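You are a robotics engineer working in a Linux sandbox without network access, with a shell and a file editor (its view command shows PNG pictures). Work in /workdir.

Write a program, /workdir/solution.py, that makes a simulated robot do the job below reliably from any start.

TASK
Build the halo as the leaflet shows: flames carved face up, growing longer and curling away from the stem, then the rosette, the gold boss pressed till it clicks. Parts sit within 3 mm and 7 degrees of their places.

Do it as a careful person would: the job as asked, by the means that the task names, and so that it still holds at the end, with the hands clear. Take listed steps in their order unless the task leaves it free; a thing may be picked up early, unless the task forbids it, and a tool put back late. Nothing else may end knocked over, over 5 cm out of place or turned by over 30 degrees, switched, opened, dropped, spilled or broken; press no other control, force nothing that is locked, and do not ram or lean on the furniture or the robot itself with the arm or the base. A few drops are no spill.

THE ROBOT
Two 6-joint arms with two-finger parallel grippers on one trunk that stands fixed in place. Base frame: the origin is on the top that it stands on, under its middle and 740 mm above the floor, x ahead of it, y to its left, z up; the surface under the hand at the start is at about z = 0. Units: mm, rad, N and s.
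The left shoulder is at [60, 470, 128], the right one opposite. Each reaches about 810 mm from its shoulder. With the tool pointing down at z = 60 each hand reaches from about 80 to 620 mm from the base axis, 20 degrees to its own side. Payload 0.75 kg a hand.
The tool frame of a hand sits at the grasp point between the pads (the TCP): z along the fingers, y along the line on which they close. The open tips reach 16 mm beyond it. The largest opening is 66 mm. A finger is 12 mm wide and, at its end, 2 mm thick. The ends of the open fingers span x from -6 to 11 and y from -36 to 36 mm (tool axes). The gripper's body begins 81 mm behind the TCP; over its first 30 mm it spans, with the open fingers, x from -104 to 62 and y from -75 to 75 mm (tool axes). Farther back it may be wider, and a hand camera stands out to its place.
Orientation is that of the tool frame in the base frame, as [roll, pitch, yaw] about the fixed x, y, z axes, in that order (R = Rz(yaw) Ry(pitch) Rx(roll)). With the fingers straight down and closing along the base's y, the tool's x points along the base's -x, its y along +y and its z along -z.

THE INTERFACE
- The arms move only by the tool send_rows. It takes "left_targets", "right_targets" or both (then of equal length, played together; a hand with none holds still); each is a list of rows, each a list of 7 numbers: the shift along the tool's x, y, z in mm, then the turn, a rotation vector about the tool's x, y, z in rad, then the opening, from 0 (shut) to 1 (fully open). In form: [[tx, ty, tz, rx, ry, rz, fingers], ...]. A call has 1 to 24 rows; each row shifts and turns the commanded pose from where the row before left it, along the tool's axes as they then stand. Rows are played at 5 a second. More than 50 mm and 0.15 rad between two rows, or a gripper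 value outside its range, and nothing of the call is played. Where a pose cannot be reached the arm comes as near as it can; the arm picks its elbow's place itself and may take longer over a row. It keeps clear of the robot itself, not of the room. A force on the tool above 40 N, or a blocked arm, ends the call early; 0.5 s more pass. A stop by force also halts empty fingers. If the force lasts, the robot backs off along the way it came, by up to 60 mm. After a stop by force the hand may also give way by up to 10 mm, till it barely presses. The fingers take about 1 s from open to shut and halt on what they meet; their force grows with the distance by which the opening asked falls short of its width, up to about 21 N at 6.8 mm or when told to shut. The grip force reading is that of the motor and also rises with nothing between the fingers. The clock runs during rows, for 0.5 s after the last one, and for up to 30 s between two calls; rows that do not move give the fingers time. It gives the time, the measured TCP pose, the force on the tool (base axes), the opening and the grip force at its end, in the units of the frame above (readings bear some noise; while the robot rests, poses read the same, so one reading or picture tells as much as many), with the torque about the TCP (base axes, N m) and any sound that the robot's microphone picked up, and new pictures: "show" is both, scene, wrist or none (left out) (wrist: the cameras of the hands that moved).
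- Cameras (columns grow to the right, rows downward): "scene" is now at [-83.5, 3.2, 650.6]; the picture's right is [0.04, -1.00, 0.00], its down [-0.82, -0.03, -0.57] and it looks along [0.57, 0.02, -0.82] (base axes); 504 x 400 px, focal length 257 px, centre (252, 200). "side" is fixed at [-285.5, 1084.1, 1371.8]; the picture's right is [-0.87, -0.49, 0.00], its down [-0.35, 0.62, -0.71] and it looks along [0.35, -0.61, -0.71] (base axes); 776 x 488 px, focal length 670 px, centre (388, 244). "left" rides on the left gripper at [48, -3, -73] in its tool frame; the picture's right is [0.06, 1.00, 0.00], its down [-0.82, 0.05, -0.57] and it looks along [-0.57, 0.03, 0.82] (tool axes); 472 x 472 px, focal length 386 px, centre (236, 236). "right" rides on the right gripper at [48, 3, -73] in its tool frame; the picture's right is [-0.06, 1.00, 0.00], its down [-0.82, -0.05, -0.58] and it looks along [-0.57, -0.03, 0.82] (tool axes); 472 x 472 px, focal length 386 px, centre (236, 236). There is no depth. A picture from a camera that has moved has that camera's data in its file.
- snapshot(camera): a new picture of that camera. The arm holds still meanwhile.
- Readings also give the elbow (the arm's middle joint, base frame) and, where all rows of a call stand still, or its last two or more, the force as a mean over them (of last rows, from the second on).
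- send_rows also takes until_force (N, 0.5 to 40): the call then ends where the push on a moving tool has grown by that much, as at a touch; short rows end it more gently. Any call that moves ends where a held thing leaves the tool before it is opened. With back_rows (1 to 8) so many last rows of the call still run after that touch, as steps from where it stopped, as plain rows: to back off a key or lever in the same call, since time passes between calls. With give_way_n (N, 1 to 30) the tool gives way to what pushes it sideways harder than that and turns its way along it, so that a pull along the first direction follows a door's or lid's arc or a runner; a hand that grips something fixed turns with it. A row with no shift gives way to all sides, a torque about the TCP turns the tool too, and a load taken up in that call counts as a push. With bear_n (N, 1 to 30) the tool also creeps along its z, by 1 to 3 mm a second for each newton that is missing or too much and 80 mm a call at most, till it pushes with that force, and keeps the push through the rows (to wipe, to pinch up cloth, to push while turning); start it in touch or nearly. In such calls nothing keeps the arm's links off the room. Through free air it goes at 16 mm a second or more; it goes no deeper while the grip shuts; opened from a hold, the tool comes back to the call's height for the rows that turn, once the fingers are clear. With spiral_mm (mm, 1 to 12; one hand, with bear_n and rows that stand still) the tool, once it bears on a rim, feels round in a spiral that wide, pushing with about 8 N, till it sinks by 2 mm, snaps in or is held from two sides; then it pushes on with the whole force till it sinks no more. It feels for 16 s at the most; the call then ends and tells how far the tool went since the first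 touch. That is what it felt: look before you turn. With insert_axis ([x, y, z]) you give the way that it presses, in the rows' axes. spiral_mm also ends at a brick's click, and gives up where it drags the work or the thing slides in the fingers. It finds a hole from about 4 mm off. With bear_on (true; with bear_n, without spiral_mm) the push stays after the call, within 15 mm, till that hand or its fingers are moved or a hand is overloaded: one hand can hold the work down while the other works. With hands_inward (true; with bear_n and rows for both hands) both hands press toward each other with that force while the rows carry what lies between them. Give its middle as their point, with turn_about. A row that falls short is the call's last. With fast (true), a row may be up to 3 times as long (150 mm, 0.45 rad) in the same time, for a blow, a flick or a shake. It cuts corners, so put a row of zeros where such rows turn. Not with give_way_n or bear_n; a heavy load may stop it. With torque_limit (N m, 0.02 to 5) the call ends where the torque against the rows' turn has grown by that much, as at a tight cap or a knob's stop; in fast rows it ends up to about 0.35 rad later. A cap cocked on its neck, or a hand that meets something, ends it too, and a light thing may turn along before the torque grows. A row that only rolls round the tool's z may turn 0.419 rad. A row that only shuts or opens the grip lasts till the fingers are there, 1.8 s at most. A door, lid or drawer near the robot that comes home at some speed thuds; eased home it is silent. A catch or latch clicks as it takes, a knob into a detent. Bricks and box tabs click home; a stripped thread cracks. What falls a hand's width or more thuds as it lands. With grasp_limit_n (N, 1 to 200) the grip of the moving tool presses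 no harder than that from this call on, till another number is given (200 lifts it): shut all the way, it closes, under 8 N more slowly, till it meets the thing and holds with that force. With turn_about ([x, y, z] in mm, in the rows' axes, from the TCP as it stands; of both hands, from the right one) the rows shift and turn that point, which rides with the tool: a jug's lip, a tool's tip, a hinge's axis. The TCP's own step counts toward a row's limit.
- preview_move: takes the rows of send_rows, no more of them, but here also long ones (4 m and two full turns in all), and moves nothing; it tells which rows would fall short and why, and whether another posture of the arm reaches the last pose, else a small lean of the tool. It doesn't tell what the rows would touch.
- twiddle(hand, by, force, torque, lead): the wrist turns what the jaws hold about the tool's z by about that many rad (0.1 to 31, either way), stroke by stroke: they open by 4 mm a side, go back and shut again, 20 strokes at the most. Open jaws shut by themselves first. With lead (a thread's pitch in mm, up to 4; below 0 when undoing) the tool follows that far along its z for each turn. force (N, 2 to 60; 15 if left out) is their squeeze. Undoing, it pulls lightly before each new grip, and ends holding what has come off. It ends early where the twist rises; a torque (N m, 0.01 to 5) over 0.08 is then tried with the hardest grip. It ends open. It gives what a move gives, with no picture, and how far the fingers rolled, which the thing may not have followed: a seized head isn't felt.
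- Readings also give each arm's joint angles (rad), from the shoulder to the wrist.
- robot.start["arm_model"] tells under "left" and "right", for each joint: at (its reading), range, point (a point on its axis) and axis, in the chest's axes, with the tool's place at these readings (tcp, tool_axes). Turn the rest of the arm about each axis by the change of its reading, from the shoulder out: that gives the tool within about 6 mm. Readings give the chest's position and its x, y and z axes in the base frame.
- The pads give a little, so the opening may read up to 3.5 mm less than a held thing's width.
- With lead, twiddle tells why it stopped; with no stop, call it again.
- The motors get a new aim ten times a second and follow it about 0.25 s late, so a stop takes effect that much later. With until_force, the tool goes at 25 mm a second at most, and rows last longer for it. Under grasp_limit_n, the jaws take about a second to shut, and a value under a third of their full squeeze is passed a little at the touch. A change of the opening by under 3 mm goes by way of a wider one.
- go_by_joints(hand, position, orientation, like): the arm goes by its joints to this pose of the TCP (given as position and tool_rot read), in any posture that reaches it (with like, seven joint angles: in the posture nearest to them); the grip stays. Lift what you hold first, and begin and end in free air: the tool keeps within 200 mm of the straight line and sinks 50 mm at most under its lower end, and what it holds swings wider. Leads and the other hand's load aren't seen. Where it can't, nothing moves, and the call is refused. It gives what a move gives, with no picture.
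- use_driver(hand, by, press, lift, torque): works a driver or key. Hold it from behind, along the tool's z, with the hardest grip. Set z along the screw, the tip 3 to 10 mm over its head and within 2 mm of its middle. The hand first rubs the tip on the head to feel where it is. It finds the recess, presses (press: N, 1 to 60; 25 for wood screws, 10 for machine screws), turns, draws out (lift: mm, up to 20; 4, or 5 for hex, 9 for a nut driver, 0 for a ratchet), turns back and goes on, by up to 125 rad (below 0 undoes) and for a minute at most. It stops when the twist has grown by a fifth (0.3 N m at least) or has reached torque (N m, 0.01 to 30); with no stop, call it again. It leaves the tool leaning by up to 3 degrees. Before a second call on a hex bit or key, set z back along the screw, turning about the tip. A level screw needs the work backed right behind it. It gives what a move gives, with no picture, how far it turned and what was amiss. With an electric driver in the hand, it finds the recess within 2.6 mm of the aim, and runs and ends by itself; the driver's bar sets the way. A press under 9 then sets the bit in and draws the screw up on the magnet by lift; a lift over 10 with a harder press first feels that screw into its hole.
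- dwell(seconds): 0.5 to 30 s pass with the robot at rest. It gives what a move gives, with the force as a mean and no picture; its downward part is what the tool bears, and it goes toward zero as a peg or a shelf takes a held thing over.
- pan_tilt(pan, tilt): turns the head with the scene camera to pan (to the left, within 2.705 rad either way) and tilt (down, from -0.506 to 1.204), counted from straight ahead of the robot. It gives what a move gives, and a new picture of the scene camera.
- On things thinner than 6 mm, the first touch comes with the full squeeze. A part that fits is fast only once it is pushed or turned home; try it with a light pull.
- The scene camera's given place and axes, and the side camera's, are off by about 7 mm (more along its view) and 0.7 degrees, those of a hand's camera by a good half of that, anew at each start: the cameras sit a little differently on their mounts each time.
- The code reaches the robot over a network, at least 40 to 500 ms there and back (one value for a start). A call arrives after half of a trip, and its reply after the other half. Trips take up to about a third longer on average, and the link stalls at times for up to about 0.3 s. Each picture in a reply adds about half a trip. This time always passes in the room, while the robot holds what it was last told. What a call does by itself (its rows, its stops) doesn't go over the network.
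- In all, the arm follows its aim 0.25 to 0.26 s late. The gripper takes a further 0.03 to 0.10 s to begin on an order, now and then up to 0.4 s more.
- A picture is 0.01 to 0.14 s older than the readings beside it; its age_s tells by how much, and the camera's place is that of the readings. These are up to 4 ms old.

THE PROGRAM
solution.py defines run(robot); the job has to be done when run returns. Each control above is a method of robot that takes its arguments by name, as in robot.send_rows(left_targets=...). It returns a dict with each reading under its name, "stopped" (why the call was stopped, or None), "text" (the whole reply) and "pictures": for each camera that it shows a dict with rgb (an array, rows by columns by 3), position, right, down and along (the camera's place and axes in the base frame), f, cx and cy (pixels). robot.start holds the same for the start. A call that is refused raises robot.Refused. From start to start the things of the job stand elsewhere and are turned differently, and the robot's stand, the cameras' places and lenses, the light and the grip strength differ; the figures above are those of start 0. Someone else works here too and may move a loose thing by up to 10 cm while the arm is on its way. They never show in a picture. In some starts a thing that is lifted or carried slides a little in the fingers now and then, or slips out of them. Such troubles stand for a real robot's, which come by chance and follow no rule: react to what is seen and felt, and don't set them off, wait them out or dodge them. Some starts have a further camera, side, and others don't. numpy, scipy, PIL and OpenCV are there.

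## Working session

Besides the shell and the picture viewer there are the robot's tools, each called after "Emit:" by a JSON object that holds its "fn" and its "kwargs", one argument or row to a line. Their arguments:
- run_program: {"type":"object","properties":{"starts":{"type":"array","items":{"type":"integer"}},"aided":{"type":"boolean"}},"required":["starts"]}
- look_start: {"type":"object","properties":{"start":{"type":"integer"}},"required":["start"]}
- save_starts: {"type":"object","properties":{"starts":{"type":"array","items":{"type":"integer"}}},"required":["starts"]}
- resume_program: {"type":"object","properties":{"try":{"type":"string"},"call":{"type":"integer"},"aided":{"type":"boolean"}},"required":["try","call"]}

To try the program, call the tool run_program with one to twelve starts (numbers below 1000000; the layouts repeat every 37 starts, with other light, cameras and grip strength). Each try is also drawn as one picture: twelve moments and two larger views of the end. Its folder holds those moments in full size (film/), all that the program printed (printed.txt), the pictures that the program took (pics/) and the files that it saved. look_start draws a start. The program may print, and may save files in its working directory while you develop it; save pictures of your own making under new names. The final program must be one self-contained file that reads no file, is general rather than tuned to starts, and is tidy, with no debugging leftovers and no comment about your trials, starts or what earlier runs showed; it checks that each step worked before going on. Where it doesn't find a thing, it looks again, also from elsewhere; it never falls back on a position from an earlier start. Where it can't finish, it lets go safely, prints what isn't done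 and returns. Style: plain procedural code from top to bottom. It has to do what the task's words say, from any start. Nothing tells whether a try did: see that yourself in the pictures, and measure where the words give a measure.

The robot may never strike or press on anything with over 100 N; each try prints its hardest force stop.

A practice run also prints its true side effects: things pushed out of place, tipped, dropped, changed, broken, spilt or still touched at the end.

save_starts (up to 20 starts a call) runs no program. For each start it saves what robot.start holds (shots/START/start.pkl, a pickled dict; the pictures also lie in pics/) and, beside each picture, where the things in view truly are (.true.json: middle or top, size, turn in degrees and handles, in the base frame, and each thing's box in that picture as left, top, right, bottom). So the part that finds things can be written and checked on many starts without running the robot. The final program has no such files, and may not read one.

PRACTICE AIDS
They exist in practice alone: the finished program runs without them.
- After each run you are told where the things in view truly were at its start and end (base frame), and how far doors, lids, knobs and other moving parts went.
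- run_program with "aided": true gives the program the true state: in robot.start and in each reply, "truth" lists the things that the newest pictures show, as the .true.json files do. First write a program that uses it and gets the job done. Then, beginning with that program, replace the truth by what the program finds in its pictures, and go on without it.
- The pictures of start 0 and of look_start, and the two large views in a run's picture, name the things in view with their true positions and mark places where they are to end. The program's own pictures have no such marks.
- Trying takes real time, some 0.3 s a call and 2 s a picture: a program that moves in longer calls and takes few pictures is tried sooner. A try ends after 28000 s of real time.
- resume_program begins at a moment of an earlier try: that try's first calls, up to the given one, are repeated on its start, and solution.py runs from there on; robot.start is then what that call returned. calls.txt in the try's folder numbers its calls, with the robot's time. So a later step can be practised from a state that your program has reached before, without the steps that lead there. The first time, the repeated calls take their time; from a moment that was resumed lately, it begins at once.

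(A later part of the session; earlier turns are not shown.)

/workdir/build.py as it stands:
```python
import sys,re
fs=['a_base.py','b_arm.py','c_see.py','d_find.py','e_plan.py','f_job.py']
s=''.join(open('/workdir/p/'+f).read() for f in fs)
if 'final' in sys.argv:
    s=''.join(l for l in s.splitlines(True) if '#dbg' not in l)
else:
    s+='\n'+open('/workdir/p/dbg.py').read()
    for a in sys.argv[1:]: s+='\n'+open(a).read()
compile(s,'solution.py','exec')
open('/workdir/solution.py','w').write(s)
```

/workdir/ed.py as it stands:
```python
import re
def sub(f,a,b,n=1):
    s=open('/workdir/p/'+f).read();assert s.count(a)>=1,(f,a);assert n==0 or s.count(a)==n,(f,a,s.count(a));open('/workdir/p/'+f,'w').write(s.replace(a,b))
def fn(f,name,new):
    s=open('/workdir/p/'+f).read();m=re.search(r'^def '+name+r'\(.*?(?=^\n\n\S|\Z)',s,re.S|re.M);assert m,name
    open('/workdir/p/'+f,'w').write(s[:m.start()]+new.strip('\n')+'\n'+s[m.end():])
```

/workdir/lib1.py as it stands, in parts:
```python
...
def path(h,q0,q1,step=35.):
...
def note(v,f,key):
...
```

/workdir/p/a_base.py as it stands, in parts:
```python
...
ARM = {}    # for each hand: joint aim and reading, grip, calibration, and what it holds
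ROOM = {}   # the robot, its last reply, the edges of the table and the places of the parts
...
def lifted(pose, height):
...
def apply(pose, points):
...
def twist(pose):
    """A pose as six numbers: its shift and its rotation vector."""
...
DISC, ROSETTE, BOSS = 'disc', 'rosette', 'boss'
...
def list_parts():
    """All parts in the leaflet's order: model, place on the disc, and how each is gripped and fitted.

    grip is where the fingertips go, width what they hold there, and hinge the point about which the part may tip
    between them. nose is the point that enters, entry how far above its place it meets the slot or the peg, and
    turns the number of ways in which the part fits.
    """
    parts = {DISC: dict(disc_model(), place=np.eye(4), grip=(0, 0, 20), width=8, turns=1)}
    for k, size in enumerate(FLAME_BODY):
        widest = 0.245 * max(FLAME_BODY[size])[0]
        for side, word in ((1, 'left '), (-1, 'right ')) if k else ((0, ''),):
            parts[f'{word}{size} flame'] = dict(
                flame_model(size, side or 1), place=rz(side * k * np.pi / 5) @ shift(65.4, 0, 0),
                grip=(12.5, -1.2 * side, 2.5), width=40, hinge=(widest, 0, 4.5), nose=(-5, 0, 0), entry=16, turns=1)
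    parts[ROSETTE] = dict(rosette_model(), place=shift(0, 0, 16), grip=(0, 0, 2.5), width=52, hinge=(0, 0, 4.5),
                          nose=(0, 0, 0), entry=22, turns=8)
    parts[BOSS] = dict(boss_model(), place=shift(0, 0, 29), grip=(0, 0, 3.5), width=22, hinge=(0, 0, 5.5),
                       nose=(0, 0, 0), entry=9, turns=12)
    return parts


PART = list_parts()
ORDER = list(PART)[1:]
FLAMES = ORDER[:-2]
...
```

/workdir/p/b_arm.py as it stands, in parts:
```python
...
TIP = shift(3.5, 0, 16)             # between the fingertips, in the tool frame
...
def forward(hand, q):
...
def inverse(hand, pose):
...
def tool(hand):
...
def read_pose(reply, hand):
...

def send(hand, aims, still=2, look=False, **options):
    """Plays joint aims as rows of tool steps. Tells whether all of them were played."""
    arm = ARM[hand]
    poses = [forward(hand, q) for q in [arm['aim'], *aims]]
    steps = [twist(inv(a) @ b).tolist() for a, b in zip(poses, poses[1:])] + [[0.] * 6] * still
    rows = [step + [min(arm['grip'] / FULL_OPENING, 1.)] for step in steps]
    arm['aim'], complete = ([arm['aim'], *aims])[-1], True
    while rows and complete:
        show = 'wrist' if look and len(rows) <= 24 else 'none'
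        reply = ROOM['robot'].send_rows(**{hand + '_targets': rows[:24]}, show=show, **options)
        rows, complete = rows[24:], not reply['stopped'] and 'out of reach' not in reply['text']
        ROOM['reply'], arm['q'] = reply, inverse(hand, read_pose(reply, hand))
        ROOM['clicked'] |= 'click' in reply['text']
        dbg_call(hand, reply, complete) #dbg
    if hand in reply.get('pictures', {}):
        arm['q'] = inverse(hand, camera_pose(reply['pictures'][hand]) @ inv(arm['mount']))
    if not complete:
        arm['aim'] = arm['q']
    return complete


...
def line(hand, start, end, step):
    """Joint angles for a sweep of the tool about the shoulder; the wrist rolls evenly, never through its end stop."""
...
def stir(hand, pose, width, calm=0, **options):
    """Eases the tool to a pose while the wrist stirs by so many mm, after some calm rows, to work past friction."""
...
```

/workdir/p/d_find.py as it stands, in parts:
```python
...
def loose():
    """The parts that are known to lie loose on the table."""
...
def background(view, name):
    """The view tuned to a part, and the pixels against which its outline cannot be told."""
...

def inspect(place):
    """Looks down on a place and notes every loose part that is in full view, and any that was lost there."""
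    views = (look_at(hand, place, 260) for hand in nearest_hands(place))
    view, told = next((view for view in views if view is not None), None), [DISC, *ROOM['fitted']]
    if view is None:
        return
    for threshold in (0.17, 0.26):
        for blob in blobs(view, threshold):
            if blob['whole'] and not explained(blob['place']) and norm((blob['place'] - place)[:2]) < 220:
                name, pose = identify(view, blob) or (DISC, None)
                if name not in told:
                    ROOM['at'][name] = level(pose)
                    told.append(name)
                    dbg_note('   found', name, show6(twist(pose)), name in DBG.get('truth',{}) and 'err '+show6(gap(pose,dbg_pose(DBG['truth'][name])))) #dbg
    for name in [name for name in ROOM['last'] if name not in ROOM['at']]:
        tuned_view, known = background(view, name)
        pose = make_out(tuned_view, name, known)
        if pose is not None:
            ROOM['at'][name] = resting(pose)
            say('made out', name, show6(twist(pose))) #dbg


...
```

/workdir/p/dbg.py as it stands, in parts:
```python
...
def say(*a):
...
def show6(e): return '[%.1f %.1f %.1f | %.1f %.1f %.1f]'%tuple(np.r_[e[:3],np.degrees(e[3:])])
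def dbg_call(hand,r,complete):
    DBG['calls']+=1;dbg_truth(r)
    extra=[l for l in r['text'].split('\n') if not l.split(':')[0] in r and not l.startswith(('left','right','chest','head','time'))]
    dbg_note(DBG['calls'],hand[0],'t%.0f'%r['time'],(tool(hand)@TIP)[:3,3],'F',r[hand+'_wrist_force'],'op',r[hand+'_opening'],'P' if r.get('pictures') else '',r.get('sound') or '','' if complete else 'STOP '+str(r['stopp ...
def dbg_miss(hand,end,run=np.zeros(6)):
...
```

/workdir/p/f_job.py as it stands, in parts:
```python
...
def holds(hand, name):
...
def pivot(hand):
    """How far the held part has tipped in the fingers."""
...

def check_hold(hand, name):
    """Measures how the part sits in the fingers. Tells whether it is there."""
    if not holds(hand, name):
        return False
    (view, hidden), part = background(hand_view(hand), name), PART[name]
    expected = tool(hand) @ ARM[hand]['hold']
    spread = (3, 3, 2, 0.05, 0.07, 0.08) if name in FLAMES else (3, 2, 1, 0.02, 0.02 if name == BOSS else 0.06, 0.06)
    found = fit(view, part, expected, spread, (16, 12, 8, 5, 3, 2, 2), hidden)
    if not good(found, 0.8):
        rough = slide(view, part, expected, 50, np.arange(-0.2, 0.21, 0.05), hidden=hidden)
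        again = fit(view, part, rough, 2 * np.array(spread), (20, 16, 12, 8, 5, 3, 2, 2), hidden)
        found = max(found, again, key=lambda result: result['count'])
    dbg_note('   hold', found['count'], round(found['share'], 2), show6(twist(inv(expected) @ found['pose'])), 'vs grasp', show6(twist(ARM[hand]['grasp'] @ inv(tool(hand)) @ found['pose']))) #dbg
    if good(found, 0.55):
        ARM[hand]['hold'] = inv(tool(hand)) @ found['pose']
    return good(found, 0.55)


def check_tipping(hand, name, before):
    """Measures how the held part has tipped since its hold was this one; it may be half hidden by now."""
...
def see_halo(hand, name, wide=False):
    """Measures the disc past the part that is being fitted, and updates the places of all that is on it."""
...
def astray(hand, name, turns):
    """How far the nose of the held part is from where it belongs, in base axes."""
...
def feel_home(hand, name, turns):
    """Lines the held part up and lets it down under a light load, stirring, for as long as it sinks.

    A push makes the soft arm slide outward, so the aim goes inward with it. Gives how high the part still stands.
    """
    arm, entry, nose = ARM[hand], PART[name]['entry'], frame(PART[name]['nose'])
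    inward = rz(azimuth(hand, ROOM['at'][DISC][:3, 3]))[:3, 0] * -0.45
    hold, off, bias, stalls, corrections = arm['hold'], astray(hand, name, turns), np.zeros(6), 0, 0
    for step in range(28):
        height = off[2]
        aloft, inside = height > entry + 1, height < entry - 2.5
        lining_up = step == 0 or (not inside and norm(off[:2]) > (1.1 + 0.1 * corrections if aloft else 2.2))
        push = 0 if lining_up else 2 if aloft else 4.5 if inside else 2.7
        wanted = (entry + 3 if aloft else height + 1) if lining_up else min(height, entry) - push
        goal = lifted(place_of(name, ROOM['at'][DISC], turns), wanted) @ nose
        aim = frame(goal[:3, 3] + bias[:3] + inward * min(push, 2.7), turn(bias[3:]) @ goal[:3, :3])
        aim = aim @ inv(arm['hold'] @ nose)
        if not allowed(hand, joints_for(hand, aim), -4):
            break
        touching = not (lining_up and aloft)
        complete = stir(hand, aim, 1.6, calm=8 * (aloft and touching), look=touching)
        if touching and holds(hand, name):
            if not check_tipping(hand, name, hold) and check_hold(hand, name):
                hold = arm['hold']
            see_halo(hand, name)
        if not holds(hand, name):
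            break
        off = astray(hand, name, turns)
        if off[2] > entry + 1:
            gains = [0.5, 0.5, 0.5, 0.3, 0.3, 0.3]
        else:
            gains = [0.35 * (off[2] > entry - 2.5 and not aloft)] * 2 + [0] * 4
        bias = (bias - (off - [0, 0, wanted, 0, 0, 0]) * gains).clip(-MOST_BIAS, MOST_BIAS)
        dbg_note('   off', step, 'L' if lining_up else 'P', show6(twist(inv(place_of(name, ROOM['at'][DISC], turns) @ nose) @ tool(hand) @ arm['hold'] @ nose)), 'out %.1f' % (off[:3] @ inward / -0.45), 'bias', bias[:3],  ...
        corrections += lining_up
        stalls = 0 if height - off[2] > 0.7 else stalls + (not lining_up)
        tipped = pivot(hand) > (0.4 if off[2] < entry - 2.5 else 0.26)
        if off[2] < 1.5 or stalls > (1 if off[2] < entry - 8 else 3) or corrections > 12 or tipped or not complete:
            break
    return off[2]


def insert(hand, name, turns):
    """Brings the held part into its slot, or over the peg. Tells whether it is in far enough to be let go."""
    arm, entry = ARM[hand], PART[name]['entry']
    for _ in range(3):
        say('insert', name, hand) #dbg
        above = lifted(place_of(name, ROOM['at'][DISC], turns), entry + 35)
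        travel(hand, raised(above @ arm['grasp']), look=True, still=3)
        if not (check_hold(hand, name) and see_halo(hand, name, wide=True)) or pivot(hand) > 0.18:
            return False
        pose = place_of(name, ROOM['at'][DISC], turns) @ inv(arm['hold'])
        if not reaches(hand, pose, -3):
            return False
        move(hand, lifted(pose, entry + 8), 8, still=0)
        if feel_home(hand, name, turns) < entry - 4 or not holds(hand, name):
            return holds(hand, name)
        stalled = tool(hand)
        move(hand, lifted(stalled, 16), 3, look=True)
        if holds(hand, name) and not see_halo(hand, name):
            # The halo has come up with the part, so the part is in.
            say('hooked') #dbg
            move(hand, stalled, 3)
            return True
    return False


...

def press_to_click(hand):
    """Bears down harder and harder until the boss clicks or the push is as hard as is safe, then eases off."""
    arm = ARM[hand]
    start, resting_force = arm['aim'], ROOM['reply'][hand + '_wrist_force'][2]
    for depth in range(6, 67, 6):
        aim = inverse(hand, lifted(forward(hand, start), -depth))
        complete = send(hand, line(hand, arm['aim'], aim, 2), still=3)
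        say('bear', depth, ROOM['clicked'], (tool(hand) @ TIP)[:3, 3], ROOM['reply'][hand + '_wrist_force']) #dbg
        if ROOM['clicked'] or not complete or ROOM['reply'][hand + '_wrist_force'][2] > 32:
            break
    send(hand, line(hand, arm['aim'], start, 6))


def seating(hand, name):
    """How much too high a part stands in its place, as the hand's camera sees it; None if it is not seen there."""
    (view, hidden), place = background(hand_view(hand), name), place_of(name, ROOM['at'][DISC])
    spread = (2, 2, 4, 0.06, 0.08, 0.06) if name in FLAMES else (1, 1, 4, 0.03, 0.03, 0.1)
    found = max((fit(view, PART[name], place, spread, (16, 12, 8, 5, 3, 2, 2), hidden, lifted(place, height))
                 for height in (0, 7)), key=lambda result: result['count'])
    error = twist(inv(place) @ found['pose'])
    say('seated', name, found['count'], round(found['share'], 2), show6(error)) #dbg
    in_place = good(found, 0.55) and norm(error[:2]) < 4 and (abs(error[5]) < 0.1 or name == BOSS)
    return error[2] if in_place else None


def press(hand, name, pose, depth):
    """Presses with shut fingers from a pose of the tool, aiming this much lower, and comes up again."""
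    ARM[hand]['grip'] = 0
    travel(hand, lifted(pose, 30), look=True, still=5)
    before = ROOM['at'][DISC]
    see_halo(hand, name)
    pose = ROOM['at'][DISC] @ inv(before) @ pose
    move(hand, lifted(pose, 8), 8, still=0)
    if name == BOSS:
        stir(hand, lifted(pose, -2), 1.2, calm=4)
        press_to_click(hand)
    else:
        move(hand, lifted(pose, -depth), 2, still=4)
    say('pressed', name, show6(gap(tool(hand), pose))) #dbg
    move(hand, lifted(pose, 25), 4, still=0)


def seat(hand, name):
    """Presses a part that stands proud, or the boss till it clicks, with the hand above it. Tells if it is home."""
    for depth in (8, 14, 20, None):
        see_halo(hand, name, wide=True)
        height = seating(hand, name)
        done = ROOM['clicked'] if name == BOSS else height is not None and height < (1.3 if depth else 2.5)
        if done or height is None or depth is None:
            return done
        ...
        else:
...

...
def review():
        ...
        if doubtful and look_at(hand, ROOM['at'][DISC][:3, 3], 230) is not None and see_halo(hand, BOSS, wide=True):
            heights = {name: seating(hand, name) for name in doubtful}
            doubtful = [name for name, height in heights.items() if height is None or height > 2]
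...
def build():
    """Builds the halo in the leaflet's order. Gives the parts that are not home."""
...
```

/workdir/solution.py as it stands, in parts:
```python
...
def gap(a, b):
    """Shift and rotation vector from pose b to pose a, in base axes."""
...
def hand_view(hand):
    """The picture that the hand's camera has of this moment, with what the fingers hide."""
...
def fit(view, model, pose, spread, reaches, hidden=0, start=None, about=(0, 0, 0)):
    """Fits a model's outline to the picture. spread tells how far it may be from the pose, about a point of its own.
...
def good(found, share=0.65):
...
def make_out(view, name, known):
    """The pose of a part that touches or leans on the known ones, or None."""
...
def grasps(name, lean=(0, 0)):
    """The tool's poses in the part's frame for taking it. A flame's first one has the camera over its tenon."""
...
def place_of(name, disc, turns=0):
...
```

```bash
cd /workdir && cp -r p p_old26 && cat > /tmp/x.py <<'EOF'
from ed import *
sub('a_base.py',"grip=(12.5, -1.2 * side, 2.5), width=40, hinge=(widest, 0, 4.5), nose=(-5, 0, 0), entry=16, turns=1)",
"grip=(min(widest + 2.2, 12.5), -1.2 * side, 2.5), width=40, hinge=(widest, 0, 4.5), nose=(-5, 0, 0),\n                entry=16, turns=1)")
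sub('b_arm.py','''def send(hand, aims''','''def note(hand, reply):
    """Takes in a reply: where the arm is, and whether the boss was last heard to snap home or to pop loose."""
    ROOM['reply'], ARM[hand]['q'] = reply, inverse(hand, read_pose(reply, hand))
    heard = str(reply.get('heard'))
    home, loosened = max(heard.rfind('snap'), heard.rfind('click')), heard.rfind('pop')
    if home != loosened:
        ROOM['clicked'] = home > loosened


def send(hand, aims''')
sub('b_arm.py','''        ROOM['reply'], arm['q'] = reply, inverse(hand, read_pose(reply, hand))
        ROOM['clicked'] |= 'click' in reply['text']
''','''        note(hand, reply)
''')
sub('b_arm.py','''    ROOM['reply'], arm['q'] = reply, inverse(hand, read_pose(reply, hand))
    dbg_call(hand, reply, True)''','''    note(hand, reply)
    dbg_call(hand, reply, True)''')
sub('dbg.py',"r.get('sound') or ''","'STOP? HEARD '+str(r['heard']) if r.get('heard') else ''")
fn('f_job.py','press_to_click','''
def press_to_click(hand):
    """Bears down little by little until the boss clicks, then eases off. Much more force would spring it again."""
    arm = ARM[hand]
    start = arm['aim']
    for depth in range(3, 25, 3):
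        aim = inverse(hand, lifted(forward(hand, start), -depth))
        complete = send(hand, line(hand, arm['aim'], aim, 1.5), still=3)
        say('bear', depth, ROOM['clicked'], (tool(hand) @ TIP)[:3, 3], ROOM['reply'][hand + '_wrist_force']) #dbg
        if ROOM['clicked'] or not complete or ROOM['reply'][hand + '_wrist_force'][2] > 18:
            break
    send(hand, line(hand, arm['aim'], start, 3))
''')
sub('f_job.py','''    if name == BOSS:
        stir(hand, lifted(pose, -2), 1.2, calm=4)
        press_to_click(hand)
''','''    if name == BOSS:
        stir(hand, lifted(pose, -2), 1.2, calm=4)
        if not ROOM['clicked']:
            press_to_click(hand)
''')
sub('f_job.py','''            if not check_tipping(hand, name, hold) and check_hold(hand, name):''','''            if (name == BOSS or not check_tipping(hand, name, hold)) and check_hold(hand, name):''')
sub('f_job.py','''    hold, off, bias, stalls, corrections = arm['hold'], astray(hand, name, turns), np.zeros(6), 0, 0
''','''    hold, off, bias, stalls, corrections = arm['hold'], astray(hand, name, turns), np.zeros(6), 0, 0
    hinge = apply(hold, PART[name]['hinge'])
''')
sub('f_job.py','''        tipped = pivot(hand) > (0.4 if off[2] < entry - 2.5 else 0.26)
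        if off[2] < 1.5 or stalls > (1 if off[2] < entry - 8 else 3) or corrections > 12 or tipped or not complete:
            break
''','''        slipping = (pivot(hand) > (0.35 if off[2] < entry - 5 else 0.24)
                    or norm(apply(arm['hold'], PART[name]['hinge']) - hinge) > 5)
        home = off[2] < 1.5 or (name == BOSS and ROOM['clicked'])
        if home or stalls > (1 if off[2] < entry - 8 else 3) or corrections > 12 or slipping or not complete:
            break
''')
sub('f_job.py','''        if feel_home(hand, name, turns) < entry - 4 or not holds(hand, name):
            return holds(hand, name)
''','''        deep = feel_home(hand, name, turns) < 0.55 * entry
        if deep or (name == BOSS and ROOM['clicked']) or not holds(hand, name):
            return holds(hand, name)
''')
sub('f_job.py','''        if not (check_hold(hand, name) and see_halo(hand, name, wide=True)) or pivot(hand) > 0.18:
            return False
''','''        if not (check_hold(hand, name) and firm(hand, name) and see_halo(hand, name, wide=True)):
            return False
''')
sub('f_job.py','''def check_hold(hand, name):''','''def firm(hand, name):
    """Whether the held part sits level in the fingers, with its widest point between the pads."""
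    arm = ARM[hand]
    along, _, back = apply(inv(TIP) @ arm['hold'], PART[name]['hinge'])
    return pivot(hand) < 0.18 and back < 0.5 and (abs(along) < 4.5 or PART[name]['hinge'][0] > 15)


def check_hold(hand, name):''')
# seating on any view
sub('f_job.py','''def seating(hand, name):
    """How much too high a part stands in its place, as the hand's camera sees it; None if it is not seen there."""
    (view, hidden), place = background(hand_view(hand), name), place_of(name, ROOM['at'][DISC])
    spread = (2, 2, 4, 0.06, 0.08, 0.06) if name in FLAMES else (1, 1, 4, 0.03, 0.03, 0.1)
    found = max((fit(view, PART[name], place, spread, (16, 12, 8, 5, 3, 2, 2), hidden, lifted(place, height))
                 for height in (0, 7)), key=lambda result: result['count'])
    error = twist(inv(place) @ found['pose'])
    say('seated', name, found['count'], round(found['share'], 2), show6(error)) #dbg
    in_place = good(found, 0.55) and norm(error[:2]) < 4 and (abs(error[5]) < 0.1 or name == BOSS)
    return error[2] if in_place else None


''','')
sub('d_find.py','''def inspect(place):''','''def seating(view, name):
    """How much too high a part stands in its place; None if the view does not show it there."""
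    (view, hidden), place = background(view, name), place_of(name, ROOM['at'][DISC])
    spread = (2, 2, 4, 0.06, 0.08, 0.06) if name in FLAMES else (1, 1, 4, 0.03, 0.03, 0.1)
    found = max((fit(view, PART[name], place, spread, (16, 12, 8, 5, 3, 2, 2), hidden, lifted(place, height))
                 for height in (0, 7)), key=lambda result: result['count'])
    error = twist(inv(place) @ found['pose'])
    say('seated', name, found['count'], round(found['share'], 2), show6(error)) #dbg
    square = norm(error[3:5]) < 0.15 and (abs(error[5]) < 0.1 or name == BOSS)
    return error[2] if good(found) and norm(error[:2]) < 4 and square else None


def inspect(place):''')
sub('f_job.py',"height = seating(hand, name)","height = seating(hand_view(hand), name)")
sub('f_job.py',"seating(hand, name) for name","seating(hand_view(hand), name) for name")
EOF
PYTHONPATH=. python3 /tmp/x.py; python3 - <<'EOF'
import sys;sys.path.insert(0,'/workdir')
import os;os.system('cd /workdir;python3 build.py')
from solution import *
for n in ORDER:
    g=grasps(n)[0];print(n,apply(inv(TIP)@inv(g),PART[n]['hinge']),PART[n]['grip'])
EOF
```

```text
crown flame [-7.1  0.  -2. ] (12.5, -0.0, 2.5)
left long flame [-4.   1.2 -2. ] (12.5, -1.2, 2.5)
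right long flame [-4.  -1.2 -2. ] (12.5, 1.2, 2.5)
left medium flame [-1.   1.2 -2. ] (12.5, -1.2, 2.5)
right medium flame [-1.  -1.2 -2. ] (12.5, 1.2, 2.5)
left short flame [ 1.6  1.2 -2. ] (12.5, -1.2, 2.5)
right short flame [ 1.6 -1.2 -2. ] (12.5, 1.2, 2.5)
left tiny flame [ 2.2  1.2 -2. ] (10.3095, -1.2, 2.5)
right tiny flame [ 2.2 -1.2 -2. ] (10.3095, 1.2, 2.5)
rosette [ 0.  0. -2.] (0, 0, 2.5)
boss [ 0.  0. -2.] (0, 0, 3.5)
```

```bash
cd /workdir && cat > /tmp/x.py <<'EOF'
from ed import *
sub('f_job.py',"    return pivot(hand) < 0.18 and back < 0.5 and (abs(along) < 4.5 or PART[name]['hinge'][0] > 15)",
"    return pivot(hand) < 0.18 and back < 2.5 and (along if name in FLAMES else abs(along)) < 4.2")
sub('d_find.py','''        pose = make_out(tuned_view, name, known)
        if pose is not None:
''','''        home = place_of(name, ROOM['at'][DISC])
        height = seating(view, name) if norm(gap(ROOM['last'][name], home)[:2]) < 15 else None
        pose = make_out(tuned_view, name, known) if height is None else lifted(home, max(height, 0))
        if pose is not None:
''')
EOF
PYTHONPATH=. python3 /tmp/x.py; python3 build.py; python3 -m pyflakes solution.py 2>/dev/null | head
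```

```text
(no output)
```

Emit:
{"fn": "run_program", "kwargs": {
  "starts": [24,5,11,0],
  "aided": true
}}

```text
start 24: the program ran to its end; ended at 1253 s after 351 calls; force stops 0; side effects: none; picture: runs/027_start24/film.png
truly, at the start (base frame, mm): halo disc middle [230.0, -18.0, 19.0], turned -52.0 degrees; crown flame middle [264.0, -248.0, 8.0], turned -145.0 degrees; left long flame middle [179.0, 311.0, 8.0], turned -88.0 degrees; right long flame middle [434.0, -301.0, 8.0], turned -78.0 degrees; left medium flame middle [370.0, 272.0, 8.0], turned -138.0 degrees; right medium flame middle [183.0, 173.0, 8.0], turned -24.0 degrees; left short flame middle [338.0, -360.0, 8.0], turned 126.0 degrees; right short flame middle [278.0, 296.0, 8.0], turned -149.0 degrees; left tiny flame middle [401.0, 91.0, 8.0], turned 60.0 degrees; right tiny flame middle [453.0, -149.0, 8.0], turned 11.0 degrees; lotus rosette middle [432.0, -51.0, 7.0], turned 134.0 degrees; gold boss middle [302.0, 144.0, 9.0], turned -9.0 degrees; lantern roof middle [365.0, 545.0, 32.0], turned -90.0 degrees; bud finial middle [240.0, 450.0, 21.0], turned -90.0 degrees; battery candle middle [240.0, 650.0, 31.0], turned -90.0 degrees; lantern leaflet middle [618.0, 790.0, 133.0], turned -90.0 degrees
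truly, at the end (base frame, mm): halo disc middle [174.0, -8.0, 19.0], turned -73.0 degrees; crown flame middle [293.0, 28.0, 8.0], turned 17.0 degrees; left long flame middle [258.0, 70.0, 8.0], turned 52.0 degrees; right long flame middle [287.0, -27.0, 8.0], turned -19.0 degrees; left medium flame middle [203.0, 85.0, 8.0], turned 88.0 degrees; right medium flame middle [249.0, -70.0, 8.0], turned -55.0 degrees; left short flame middle [155.0, 66.0, 8.0], turned 125.0 degrees; right short flame middle [199.0, -81.0, 8.0], turned -90.0 degrees; left tiny flame middle [129.0, 25.0, 8.0], turned 161.0 degrees; right tiny flame middle [155.0, -61.0, 8.0], turned -126.0 degrees; lotus rosette middle [199.0, 0.0, 23.0], turned 152.0 degrees; gold boss middle [199.0, -1.0, 38.0], turned -27.0 degrees; bud finial middle [240.0, 450.0, 21.0], turned -90.0 degrees; lantern roof middle [365.0, 545.0, 32.0], turned -90.0 degrees; battery candle middle [240.0, 650.0, 31.0], turned -90.0 degrees; lantern base middle [335.0, 790.0, 20.0], turned -90.0 degrees
The halo is built and the boss has clicked.

start 5: the program ran to its end; ended at 1240 s after 362 calls; force stops 0; side effects: none; picture: runs/027_start5/film.png
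truly, at the start (base frame, mm): halo disc middle [319.0, -10.0, 19.0], turned -90.0 degrees; crown flame middle [443.0, -141.0, 8.0], turned -166.0 degrees; left long flame middle [389.0, 144.0, 8.0], turned -36.0 degrees; right long flame middle [263.0, -394.0, 8.0], turned 9.0 degrees; left medium flame middle [467.0, 277.0, 8.0], turned 147.0 degrees; right medium flame middle [336.0, -132.0, 8.0], turned -78.0 degrees; left short flame middle [408.0, -227.0, 8.0], turned -90.0 degrees; right short flame middle [256.0, 113.0, 8.0], turned 105.0 degrees; left tiny flame middle [344.0, 350.0, 8.0], turned -119.0 degrees; right tiny flame middle [160.0, -104.0, 8.0], turned 22.0 degrees; lotus rosette middle [328.0, -233.0, 7.0], turned -62.0 degrees; lantern roof middle [365.0, 545.0, 32.0], turned -90.0 degrees; bud finial middle [240.0, 450.0, 21.0], turned -90.0 degrees; battery candle middle [240.0, 650.0, 31.0], turned -90.0 degrees; lantern base middle [335.0, 790.0, 20.0], turned -90.0 degrees; lantern leaflet middle [618.0, 790.0, 133.0], turned -90.0 degrees
truly, at the end (base frame, mm): halo disc middle [227.0, -9.0, 19.0], turned 72.0 degrees; crown flame middle [109.0, 30.0, 8.0], turned 162.0 degrees; left long flame middle [114.0, -25.0, 8.0], turned -161.0 degrees; right long flame middle [146.0, 72.0, 8.0], turned 126.0 degrees; left medium flame middle [150.0, -68.0, 8.0], turned -126.0 degrees; right medium flame middle [201.0, 85.0, 8.0], turned 90.0 degrees; left short flame middle [201.0, -81.0, 8.0], turned -90.0 degrees; right short flame middle [249.0, 65.0, 8.0], turned 53.0 degrees; left tiny flame middle [245.0, -62.0, 8.0], turned -55.0 degrees; right tiny flame middle [273.0, 23.0, 8.0], turned 17.0 degrees; lotus rosette middle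 [203.0, 0.0, 23.0], turned -18.0 degrees; gold boss middle [203.0, 0.0, 38.0], turned 143.0 degrees; bud finial middle [240.0, 450.0, 21.0], turned -90.0 degrees; lantern roof middle [365.0, 545.0, 32.0], turned -90.0 degrees; battery candle middle [240.0, 650.0, 31.0], turned -90.0 degrees; lantern base middle [335.0, 790.0, 20.0], turned -90.0 degrees
The halo is built and the boss has clicked.

start 11: the program ran to its end; ended at 1549 s after 416 calls; force stops 0; side effects: none; picture: runs/027_start11/film.png
truly, at the start (base frame, mm): halo disc middle [390.0, -2.0, 19.0], turned -102.0 degrees; crown flame middle [291.0, -476.0, 8.0], turned 174.0 degrees; left long flame middle [385.0, 183.0, 8.0], turned 135.0 degrees; right long flame middle [148.0, -67.0, 8.0], turned -35.0 degrees; left medium flame middle [573.0, 267.0, 8.0], turned -45.0 degrees; right medium flame middle [364.0, 372.0, 8.0], turned 175.0 degrees; left short flame middle [349.0, -193.0, 8.0], turned -100.0 degrees; right short flame middle [487.0, 325.0, 8.0], turned -82.0 degrees; left tiny flame middle [362.0, 302.0, 8.0], turned 89.0 degrees; right tiny flame middle [250.0, -146.0, 8.0], turned 63.0 degrees; lotus rosette middle [81.0, -213.0, 7.0], turned 144.0 degrees; gold boss middle [239.0, 98.0, 9.0], turned -104.0 degrees; halo leaflet middle [609.0, -7.0, 133.0], turned -90.0 degrees
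truly, at the end (base frame, mm): halo disc middle [207.0, -18.0, 19.0], turned -1.0 degrees; crown flame middle [210.0, 106.0, 8.0], turned 90.0 degrees; left long flame middle [159.0, 85.0, 8.0], turned 125.0 degrees; right long flame middle [260.0, 83.0, 8.0], turned 54.0 degrees; left medium flame middle [128.0, 38.0, 8.0], turned 160.0 degrees; right medium flame middle [289.0, 34.0, 8.0], turned 18.0 degrees; left short flame middle [131.0, -14.0, 8.0], turned -164.0 degrees; right short flame middle [284.0, -18.0, 8.0], turned -19.0 degrees; left tiny flame middle [162.0, -51.0, 8.0], turned -128.0 degrees; right tiny flame middle [251.0, -53.0, 8.0], turned -55.0 degrees; lotus rosette middle [208.0, 8.0, 23.0], turned 134.0 degrees; gold boss middle [208.0, 8.0, 38.0], turned -167.0 degrees; bud finial middle [240.0, 450.0, 21.0], turned -90.0 degrees; lantern roof middle [365.0, 545.0, 32.0], turned -90.0 degrees; battery candle middle [240.0, 650.0, 31.0], turned -90.0 degrees; lantern base middle [335.0, 790.0, 20.0], turned -90.0 degrees
The halo is built and the boss has clicked.

start 0: the program ran to its end; ended at 1238 s after 362 calls; force stops 0; side effects: none; picture: runs/027_start0/film.png
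truly, at the start (base frame, mm): halo disc middle [376.0, -36.0, 19.0], turned -89.0 degrees; crown flame middle [186.0, -173.0, 8.0], turned -125.0 degrees; left long flame middle [385.0, 131.0, 8.0], turned 155.0 degrees; right long flame middle [543.0, -360.0, 8.0], turned -121.0 degrees; left medium flame middle [147.0, 108.0, 8.0], turned 78.0 degrees; right medium flame middle [210.0, 351.0, 8.0], turned -70.0 degrees; left short flame middle [346.0, -247.0, 8.0], turned 21.0 degrees; right short flame middle [413.0, 258.0, 8.0], turned 99.0 degrees; left tiny flame middle [228.0, 92.0, 8.0], turned -72.0 degrees; right tiny flame middle [357.0, -359.0, 8.0], turned 19.0 degrees; lotus rosette middle [232.0, -43.0, 7.0], turned 48.0 degrees; gold boss middle [439.0, 322.0, 9.0], turned -112.0 degrees; lantern roof middle [365.0, 545.0, 32.0], turned -90.0 degrees; bud finial middle [240.0, 450.0, 21.0], turned -90.0 degrees; battery candle middle [240.0, 650.0, 31.0], turned -90.0 degrees; lantern base middle [335.0, 790.0, 20.0], turned -90.0 degrees
truly, at the end (base frame, mm): halo disc middle [173.0, -21.0, 19.0], turned -72.0 degrees; crown flame middle [291.0, 18.0, 8.0], turned 19.0 degrees; left long flame middle [255.0, 59.0, 8.0], turned 55.0 degrees; right long flame middle [286.0, -37.0, 8.0], turned -18.0 degrees; left medium flame middle [200.0, 73.0, 8.0], turned 90.0 degrees; right medium flame middle [250.0, -81.0, 8.0], turned -54.0 degrees; left short flame middle [152.0, 53.0, 8.0], turned 125.0 degrees; right short flame middle [199.0, -93.0, 8.0], turned -90.0 degrees; left tiny flame middle [127.0, 12.0, 8.0], turned 161.0 degrees; right tiny flame middle [155.0, -74.0, 8.0], turned -126.0 degrees; lotus rosette middle [198.0, -13.0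, 23.0], turned 153.0 degrees; gold boss middle [198.0, -13.0, 38.0], turned -153.0 degrees; bud finial middle [240.0, 450.0, 21.0], turned -90.0 degrees; lantern roof middle [365.0, 545.0, 32.0], turned -90.0 degrees; battery candle middle [240.0, 650.0, 31.0], turned -90.0 degrees; lantern base middle [335.0, 790.0, 20.0], turned -90.0 degrees
The halo is built and the boss has clicked.
```

```bash
cd /workdir; cat > sm.sh <<'EOF'
#!/bin/bash
# one-screen summary of a run
echo "== $1"
awk '/^## [0-9]+ (pick|put|nudge|slide|hooked|halo moved|made out|sweep|site|bear)/{if(l)print "      ",l; l=""; print substr($0,4,70)} /insert/{if(l)print "      ",l; l=""} /  off /{l=$0; sub(/out.*grasp/,"G",l)} /seated/{if(l)print "      ",l; l=""; printf "       S %s\n", substr($0,index($0,"seated")+7)} /STOP/{print "!!",substr($0,1,160)} /TRUE|END/{print substr($0,8)}' $1/log.txt | cut -c1-130
tail -3 $1/printed.txt
EOF
chmod +x sm.sh; for s in 24 11; do ./sm.sh runs/027_start$s; done
```

```text
== runs/027_start24
33 site [200.0 0.0 0.0 | 0.0 0.0 18.0]
35 pick disc right [3.0 1.7 36.0 | 0.0 0.0 30.0]
40 put disc right [200.0 0.0 0.0 | 0.0 0.0 18.0]
64 pick crown flame right [9.0 0.0 18.5 | 0.0 0.0 180.0]
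69 put crown flame right [308.4 -234.9 0.0 | 0.0 0.0 86.2]
76 pick crown flame right [16.0 0.0 18.5 | 0.0 0.0 0.0]
          off 13 P [0.1 0.0 0.8 | 0.4 -0.3 0.1] G [-0.4 -1.2 1.0 | 0.1 1.5 -0.1]
       S crown flame 170 0.99 [0.5 -0.0 -1.2 | -0.3 0.6 -0.6]
102 pick left long flame left [16.0 -1.2 18.5 | 0.0 0.0 0.0]
          off 11 P [0.1 -0.2 0.2 | -0.6 0.3 -0.5] G [-1.8 -0.9 0.1 | 1.1 -0.1 5.7]
       S left long flame 188 1.0 [-0.1 -0.1 0.4 | -0.8 0.6 0.6]
127 pick right long flame right [16.0 1.2 18.5 | 0.0 0.0 0.0]
          off 10 P [0.1 0.1 0.1 | 0.6 0.1 -0.0] G [-2.9 -0.5 1.1 | -0.5 0.5 -3.8]
       S right long flame 190 0.99 [-0.1 0.0 0.2 | 0.2 0.5 -0.4]
150 pick left medium flame left [16.0 -1.2 18.5 | 0.0 0.0 0.0]
          off 11 P [0.1 0.2 -0.1 | 0.2 -0.0 -0.5] G [-2.9 -0.4 -0.1 | 0.7 2.2 4.6]
       S left medium flame 139 0.99 [-0.1 0.1 0.7 | 0.1 0.5 1.6]
176 pick right medium flame left [16.0 1.2 18.5 | 0.0 0.0 0.0]
          off 8 P [0.3 -0.1 1.5 | -0.3 -0.3 -0.8] G [1.1 -0.1 0.3 | -0.6 -0.1 -0.7]
       S right medium flame 141 0.99 [-0.5 0.0 4.1 | 0.2 2.8 -0.4]
       S right medium flame 136 0.99 [-0.4 -0.1 1.0 | -0.3 0.8 -0.6]
202 pick left short flame right [16.0 -1.2 18.5 | 0.0 0.0 0.0]
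          off 7 P [0.8 -0.0 -0.2 | -0.2 -0.3 -0.6] G [0.2 -1.1 -0.2 | -0.5 -0.1 0.1]
       S left short flame 130 0.97 [0.1 0.2 -1.2 | -0.3 1.6 1.0]
223 pick right short flame left [16.0 1.2 18.5 | 0.0 0.0 0.0]
          off 8 P [1.2 0.2 1.3 | 0.0 -0.1 0.4] G [0.3 -0.0 -1.4 | -0.4 0.2 0.5]
       S right short flame 130 0.99 [0.1 -0.1 0.2 | 0.0 2.8 -0.1]
245 pick left tiny flame left [13.8 -1.2 18.5 | 0.0 0.0 0.0]
          off 10 P [1.1 0.4 1.4 | 0.6 0.7 0.0] G [-1.2 0.3 0.8 | 0.7 5.1 -0.5]
       S left tiny flame 124 0.95 [0.1 -0.2 1.8 | -2.5 0.2 -0.4]
       S left tiny flame 117 0.94 [-0.3 -0.2 0.5 | -0.4 1.9 -0.2]
275 pick right tiny flame right [13.8 1.2 18.5 | 0.0 0.0 0.0]
          off 8 P [4.1 -1.1 6.1 | -0.0 0.3 -0.7] G [2.2 -0.8 0.3 | 2.1 10.9 0.3]
       S right tiny flame 107 0.98 [0.7 -0.1 6.8 | -0.5 -2.2 -0.9]
       S right tiny flame 100 0.99 [0.1 -0.1 -0.5 | -0.2 1.3 0.1]
302 pick rosette right [1.3 3.2 18.5 | 0.0 0.0 67.5]
          off 12 P [0.4 0.8 1.1 | 0.2 -0.3 0.1] G [0.7 -1.1 -0.5 | -0.1 0.1 0.0]
       S rosette 163 0.94 [-0.0 0.5 -1.0 | 0.6 -0.1 -0.1]
326 pick boss left [1.8 -3.0 19.5 | 0.0 0.0 -60.0]
          off 6 P [0.8 -0.9 -0.0 | -0.7 -0.3 0.7] G [0.4 0.1 -0.2 | 0.8 -0.1 3.2]
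341 bear 3 False [198.2  -4.3  32.3] [0.9, -4.0, 4.5]
!! 342 l t1224 [198.2  -4.1  31.4] F [-0.9, 1.8, 7.6] op 20.8  STOP? HEARD snap  
342 bear 6 True [198.2  -4.1  31.4] [-0.9, 1.8, 7.6]
       S boss 137 0.91 [-0.1 -0.2 0.3 | 0.3 0.5 -1.2]
       S crown flame 44 0.92 [0.2 -0.4 -0.3 | -1.9 2.4 -0.2]
       S left long flame 185 0.95 [0.0 -1.3 1.0 | -4.5 7.3 -0.3]
       S right long flame 87 0.9 [-1.6 0.1 0.6 | -0.8 0.8 -0.7]
       S left medium flame 93 0.99 [-0.5 0.0 2.6 | -0.0 1.5 0.5]
       S right medium flame 164 0.97 [-1.3 -0.4 1.8 | -2.2 -1.3 -0.2]
       S left short flame 77 0.99 [-0.5 0.3 -0.2 | 0.6 2.9 -0.0]
       S right short flame 149 0.99 [0.6 0.1 -1.1 | 0.7 0.3 1.0]
       S left tiny flame 106 0.94 [-0.1 0.0 0.2 | 1.4 0.9 0.2]
       S right tiny flame 52 0.98 [-0.6 0.3 0.4 | -0.0 0.4 -0.7]
       S rosette 113 0.75 [-0.0 0.3 -0.5 | -0.8 -0.3 0.0]
       S boss 162 0.86 [-0.0 -0.1 -0.1 | 0.2 0.4 -1.3]
       S left long flame 176 0.91 [0.7 0.3 -1.1 | 0.4 0.5 -0.7]
       S left medium flame 167 0.99 [-0.8 0.1 1.4 | 0.5 1.2 0.2]
TRUE crown flame [-0.1 -0.4 0.0 | 0.0 0.0 0.0] tilt 0 [0.0, 16.0]
TRUE left long flame [-0.1 -0.7 0.0 | 0.0 0.0 -1.0] tilt 0 [0.0, 16.0]
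TRUE right long flame [0.0 -0.1 0.0 | 0.0 0.0 0.0] tilt 0 [0.0, 16.0]
TRUE left medium flame [-0.3 -0.3 0.0 | 0.0 0.0 -1.0] tilt 0 [0.0, 16.0]
TRUE right medium flame [-0.0 -0.9 0.0 | 0.0 0.0 0.0] tilt 0 [0.0, 16.0]
TRUE left short flame [-0.9 -0.9 0.0 | 0.0 0.0 0.0] tilt 0 [0.0, 16.0]
TRUE right short flame [0.1 -0.0 0.0 | 0.0 0.0 1.0] tilt 0 [0.0, 16.0]
TRUE left tiny flame [-0.5 -0.2 0.0 | 0.0 0.0 0.0] tilt 0 [0.0, 16.0]
TRUE right tiny flame [-0.1 0.2 0.0 | 0.0 0.0 1.0] tilt 0 [0.0, 16.0]
TRUE rosette [0.2 0.3 0.0 | 0.0 0.0 0.0] tilt 0 [16.0, 29.0]
TRUE boss [-0.0 -0.6 0.0 | 0.0 0.0 1.0] tilt 0 [29.0, 46.0]
END real 1175 s cpu 128 s
The halo is built and the boss has clicked.
== runs/027_start11
33 site [200.0 0.0 0.0 | 0.0 0.0 87.0]
35 pick right long flame left [16.0 1.2 18.5 | 0.0 0.0 0.0]
41 put right long flame left [273.7 222.3 0.0 | 0.0 0.0 -48.5]
47 pick disc right [-5.7 -3.3 36.0 | 15.0 4.0 -149.3]
53 put disc right [200.0 0.0 0.0 | 0.0 0.0 87.0]
79 pick boss left [1.8 -3.0 19.5 | 0.0 0.0 -60.0]
84 put boss left [230.0 190.0 0.0 | 0.0 0.0 -58.7]
90 pick crown flame right [9.0 0.0 18.5 | 0.0 0.0 180.0]
95 put crown flame right [395.0 -409.9 0.0 | 0.0 0.0 53.0]
102 pick crown flame right [16.0 0.0 18.5 | 0.0 0.0 0.0]
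          off 5 P [0.4 -0.0 -0.3 | -0.4 -1.4 0.2] G [0.7 -1.4 2.4 | 0.3 4.0 1.2]
       S crown flame 169 1.0 [0.6 -0.1 -1.1 | 0.4 0.4 -0.5]
120 pick left long flame left [9.0 -1.2 18.5 | 0.0 0.0 180.0]
125 put left long flame left [389.7 212.8 0.0 | 0.0 0.0 3.5]
133 pick left long flame left [16.0 -1.2 18.5 | 0.0 0.0 0.0]
139 pick left long flame left [16.0 -1.2 18.5 | 0.0 0.0 0.0]
          off 13 P [0.2 0.2 1.4 | 0.4 0.3 -0.2] G [-0.3 0.0 0.3 | 0.7 -0.7 1.1]
       S left long flame 190 1.0 [0.2 0.3 -0.5 | 0.6 -0.2 0.8]
166 pick right long flame left [16.0 1.2 18.5 | 0.0 0.0 0.0]
          off 8 P [0.1 0.0 1.3 | -0.6 0.4 -0.1] G [1.0 0.1 0.7 | 0.4 0.6 -0.5]
       S right long flame 194 0.99 [-0.3 -0.0 1.6 | -0.2 2.1 0.0]
       S right long flame 190 0.99 [0.0 -0.0 -0.0 | -0.1 0.4 0.3]
192 pick left medium flame left [9.0 -1.2 18.5 | 0.0 0.0 180.0]
198 put left medium flame left [294.8 215.2 0.0 | 0.0 0.0 -6.0]
207 pick left medium flame left [16.0 -1.2 18.5 | 0.0 0.0 0.0]
          off 7 P [-0.2 0.3 0.8 | 0.6 0.5 -0.3] G [0.4 0.4 1.1 | 1.0 1.5 -0.3]
       S left medium flame 140 0.96 [-0.2 0.3 0.8 | 0.4 1.4 1.5]
228 pick right medium flame left [16.0 1.2 18.5 | 0.0 0.0 0.0]
          off 10 P [0.3 -0.1 0.0 | -0.4 -0.1 -0.3] G [0.3 -0.2 0.7 | -0.3 0.5 -0.7]
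       S right medium flame 136 0.98 [-0.1 -0.2 0.6 | -0.5 0.5 -1.5]
252 pick left short flame right [16.0 -1.2 18.5 | 0.0 0.0 0.0]
          off 14 P [0.7 -0.1 -0.2 | -0.3 -0.1 0.2] G [0.3 -1.2 1.8 | -0.4 3.1 0.9]
       S left short flame 130 0.98 [0.2 0.2 -0.9 | -0.3 1.7 1.1]
282 pick right short flame left [16.0 1.2 18.5 | 0.0 0.0 0.0]
          off 11 P [0.9 0.0 0.7 | -0.2 -0.9 0.0] G [0.7 -0.0 0.1 | 0.2 0.4 0.2]
       S right short flame 128 0.95 [0.6 -0.6 -1.9 | -2.1 -1.3 -1.2]
306 pick left tiny flame left [13.8 -1.2 18.5 | 0.0 0.0 0.0]
          off 9 P [1.2 -0.0 1.4 | 0.5 -0.8 0.2] G [-0.2 -0.0 0.9 | 0.4 4.7 0.2]
       S left tiny flame 114 0.98 [0.1 0.0 2.2 | 0.1 1.2 0.8]
       S left tiny flame 109 0.96 [0.2 0.0 -0.0 | 0.2 1.2 -0.6]
334 pick right tiny flame right [13.8 1.2 18.5 | 0.0 0.0 0.0]
          off 12 P [-0.4 1.9 5.9 | 0.8 0.3 0.1] G [2.3 -0.6 2.0 | 0.2 2.7 -1.9]
       S right tiny flame 108 0.98 [-0.6 0.1 4.3 | -0.4 4.7 -0.0]
       S right tiny flame 99 0.96 [-0.4 0.3 0.4 | 0.3 1.9 -0.2]
365 pick rosette right [1.3 3.2 18.5 | 0.0 0.0 67.5]
          off 19 P [-0.6 1.1 1.0 | 0.5 -0.1 -0.4] G [1.4 0.9 1.6 | -0.4 -0.2 0.0]
       S rosette 197 0.89 [0.5 -0.2 -1.0 | 0.0 -0.4 0.2]
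397 pick boss left [3.5 0.0 19.5 | 0.0 0.0 0.0]
!! 411 l t1530 [209.9   7.   32.2] F [-1.9, 3.4, 7.9] op 20.4 P STOP? HEARD snap  
          off 6 P [0.0 -0.1 1.0 | -0.5 -0.7 -0.5] G [0.1 -0.2 1.3 | -1.1 -0.5 -0.8]
       S boss 155 1.0 [-0.2 0.0 1.0 | 0.0 0.5 2.4]
       S crown flame 82 1.0 [0.9 -0.6 -3.3 | -0.1 -1.6 1.3]
       S left long flame 76 1.0 [0.2 -0.2 -0.2 | -0.5 -0.8 0.1]
       S right long flame 148 0.84 [0.0 -0.3 0.4 | -0.5 0.1 1.6]
       S left medium flame 122 0.93 [-0.5 0.1 1.8 | 1.4 -1.4 -1.2]
       S right medium flame 70 0.91 [-0.8 0.1 1.7 | -0.7 -1.7 1.0]
       S left short flame 84 0.79 [-0.5 0.1 -0.4 | 0.6 0.6 -0.5]
       S right short flame 111 0.88 [0.9 -0.8 -2.9 | -0.4 -4.4 1.6]
       S left tiny flame 24 1.0 [0.1 0.2 -0.1 | 0.1 0.4 0.4]
       S right tiny flame 116 0.97 [0.1 0.1 -0.0 | 0.0 1.3 0.1]
       S rosette 113 0.75 [-0.2 -0.3 -1.1 | -0.4 0.6 0.3]
       S boss 155 0.83 [-0.5 -0.3 -1.5 | -1.1 0.1 6.5]
TRUE crown flame [-0.4 -1.4 0.0 | 0.0 0.0 1.0] tilt 0 [0.0, 16.0]
TRUE left long flame [-1.1 -0.8 0.0 | 0.0 0.0 0.0] tilt 0 [0.0, 16.0]
TRUE right long flame [-0.4 -0.9 0.0 | 0.0 0.0 1.0] tilt 0 [0.0, 16.0]
TRUE left medium flame [-0.8 -0.1 0.0 | 0.0 0.0 -1.0] tilt 0 [0.0, 16.0]
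TRUE right medium flame [-0.2 -1.3 0.0 | 0.0 0.0 1.0] tilt 0 [0.0, 16.0]
TRUE left short flame [-0.9 0.2 0.0 | 0.0 0.0 -1.0] tilt 0 [0.0, 16.0]
TRUE right short flame [0.4 -1.0 0.0 | 0.0 0.0 0.0] tilt 0 [0.0, 16.0]
TRUE left tiny flame [-0.4 0.4 0.0 | 0.0 0.0 -1.0] tilt 0 [0.0, 16.0]
TRUE right tiny flame [0.1 -0.4 0.0 | 0.0 0.0 -0.0] tilt 0 [0.0, 16.0]
TRUE rosette [0.0 -0.5 0.0 | 0.0 0.0 0.0] tilt 0 [16.0, 29.0]
TRUE boss [0.0 -0.5 0.0 | 0.0 0.0 14.0] tilt 0 [29.0, 46.0]
END real 1387 s cpu 133 s
The halo is built and the boss has clicked.
```

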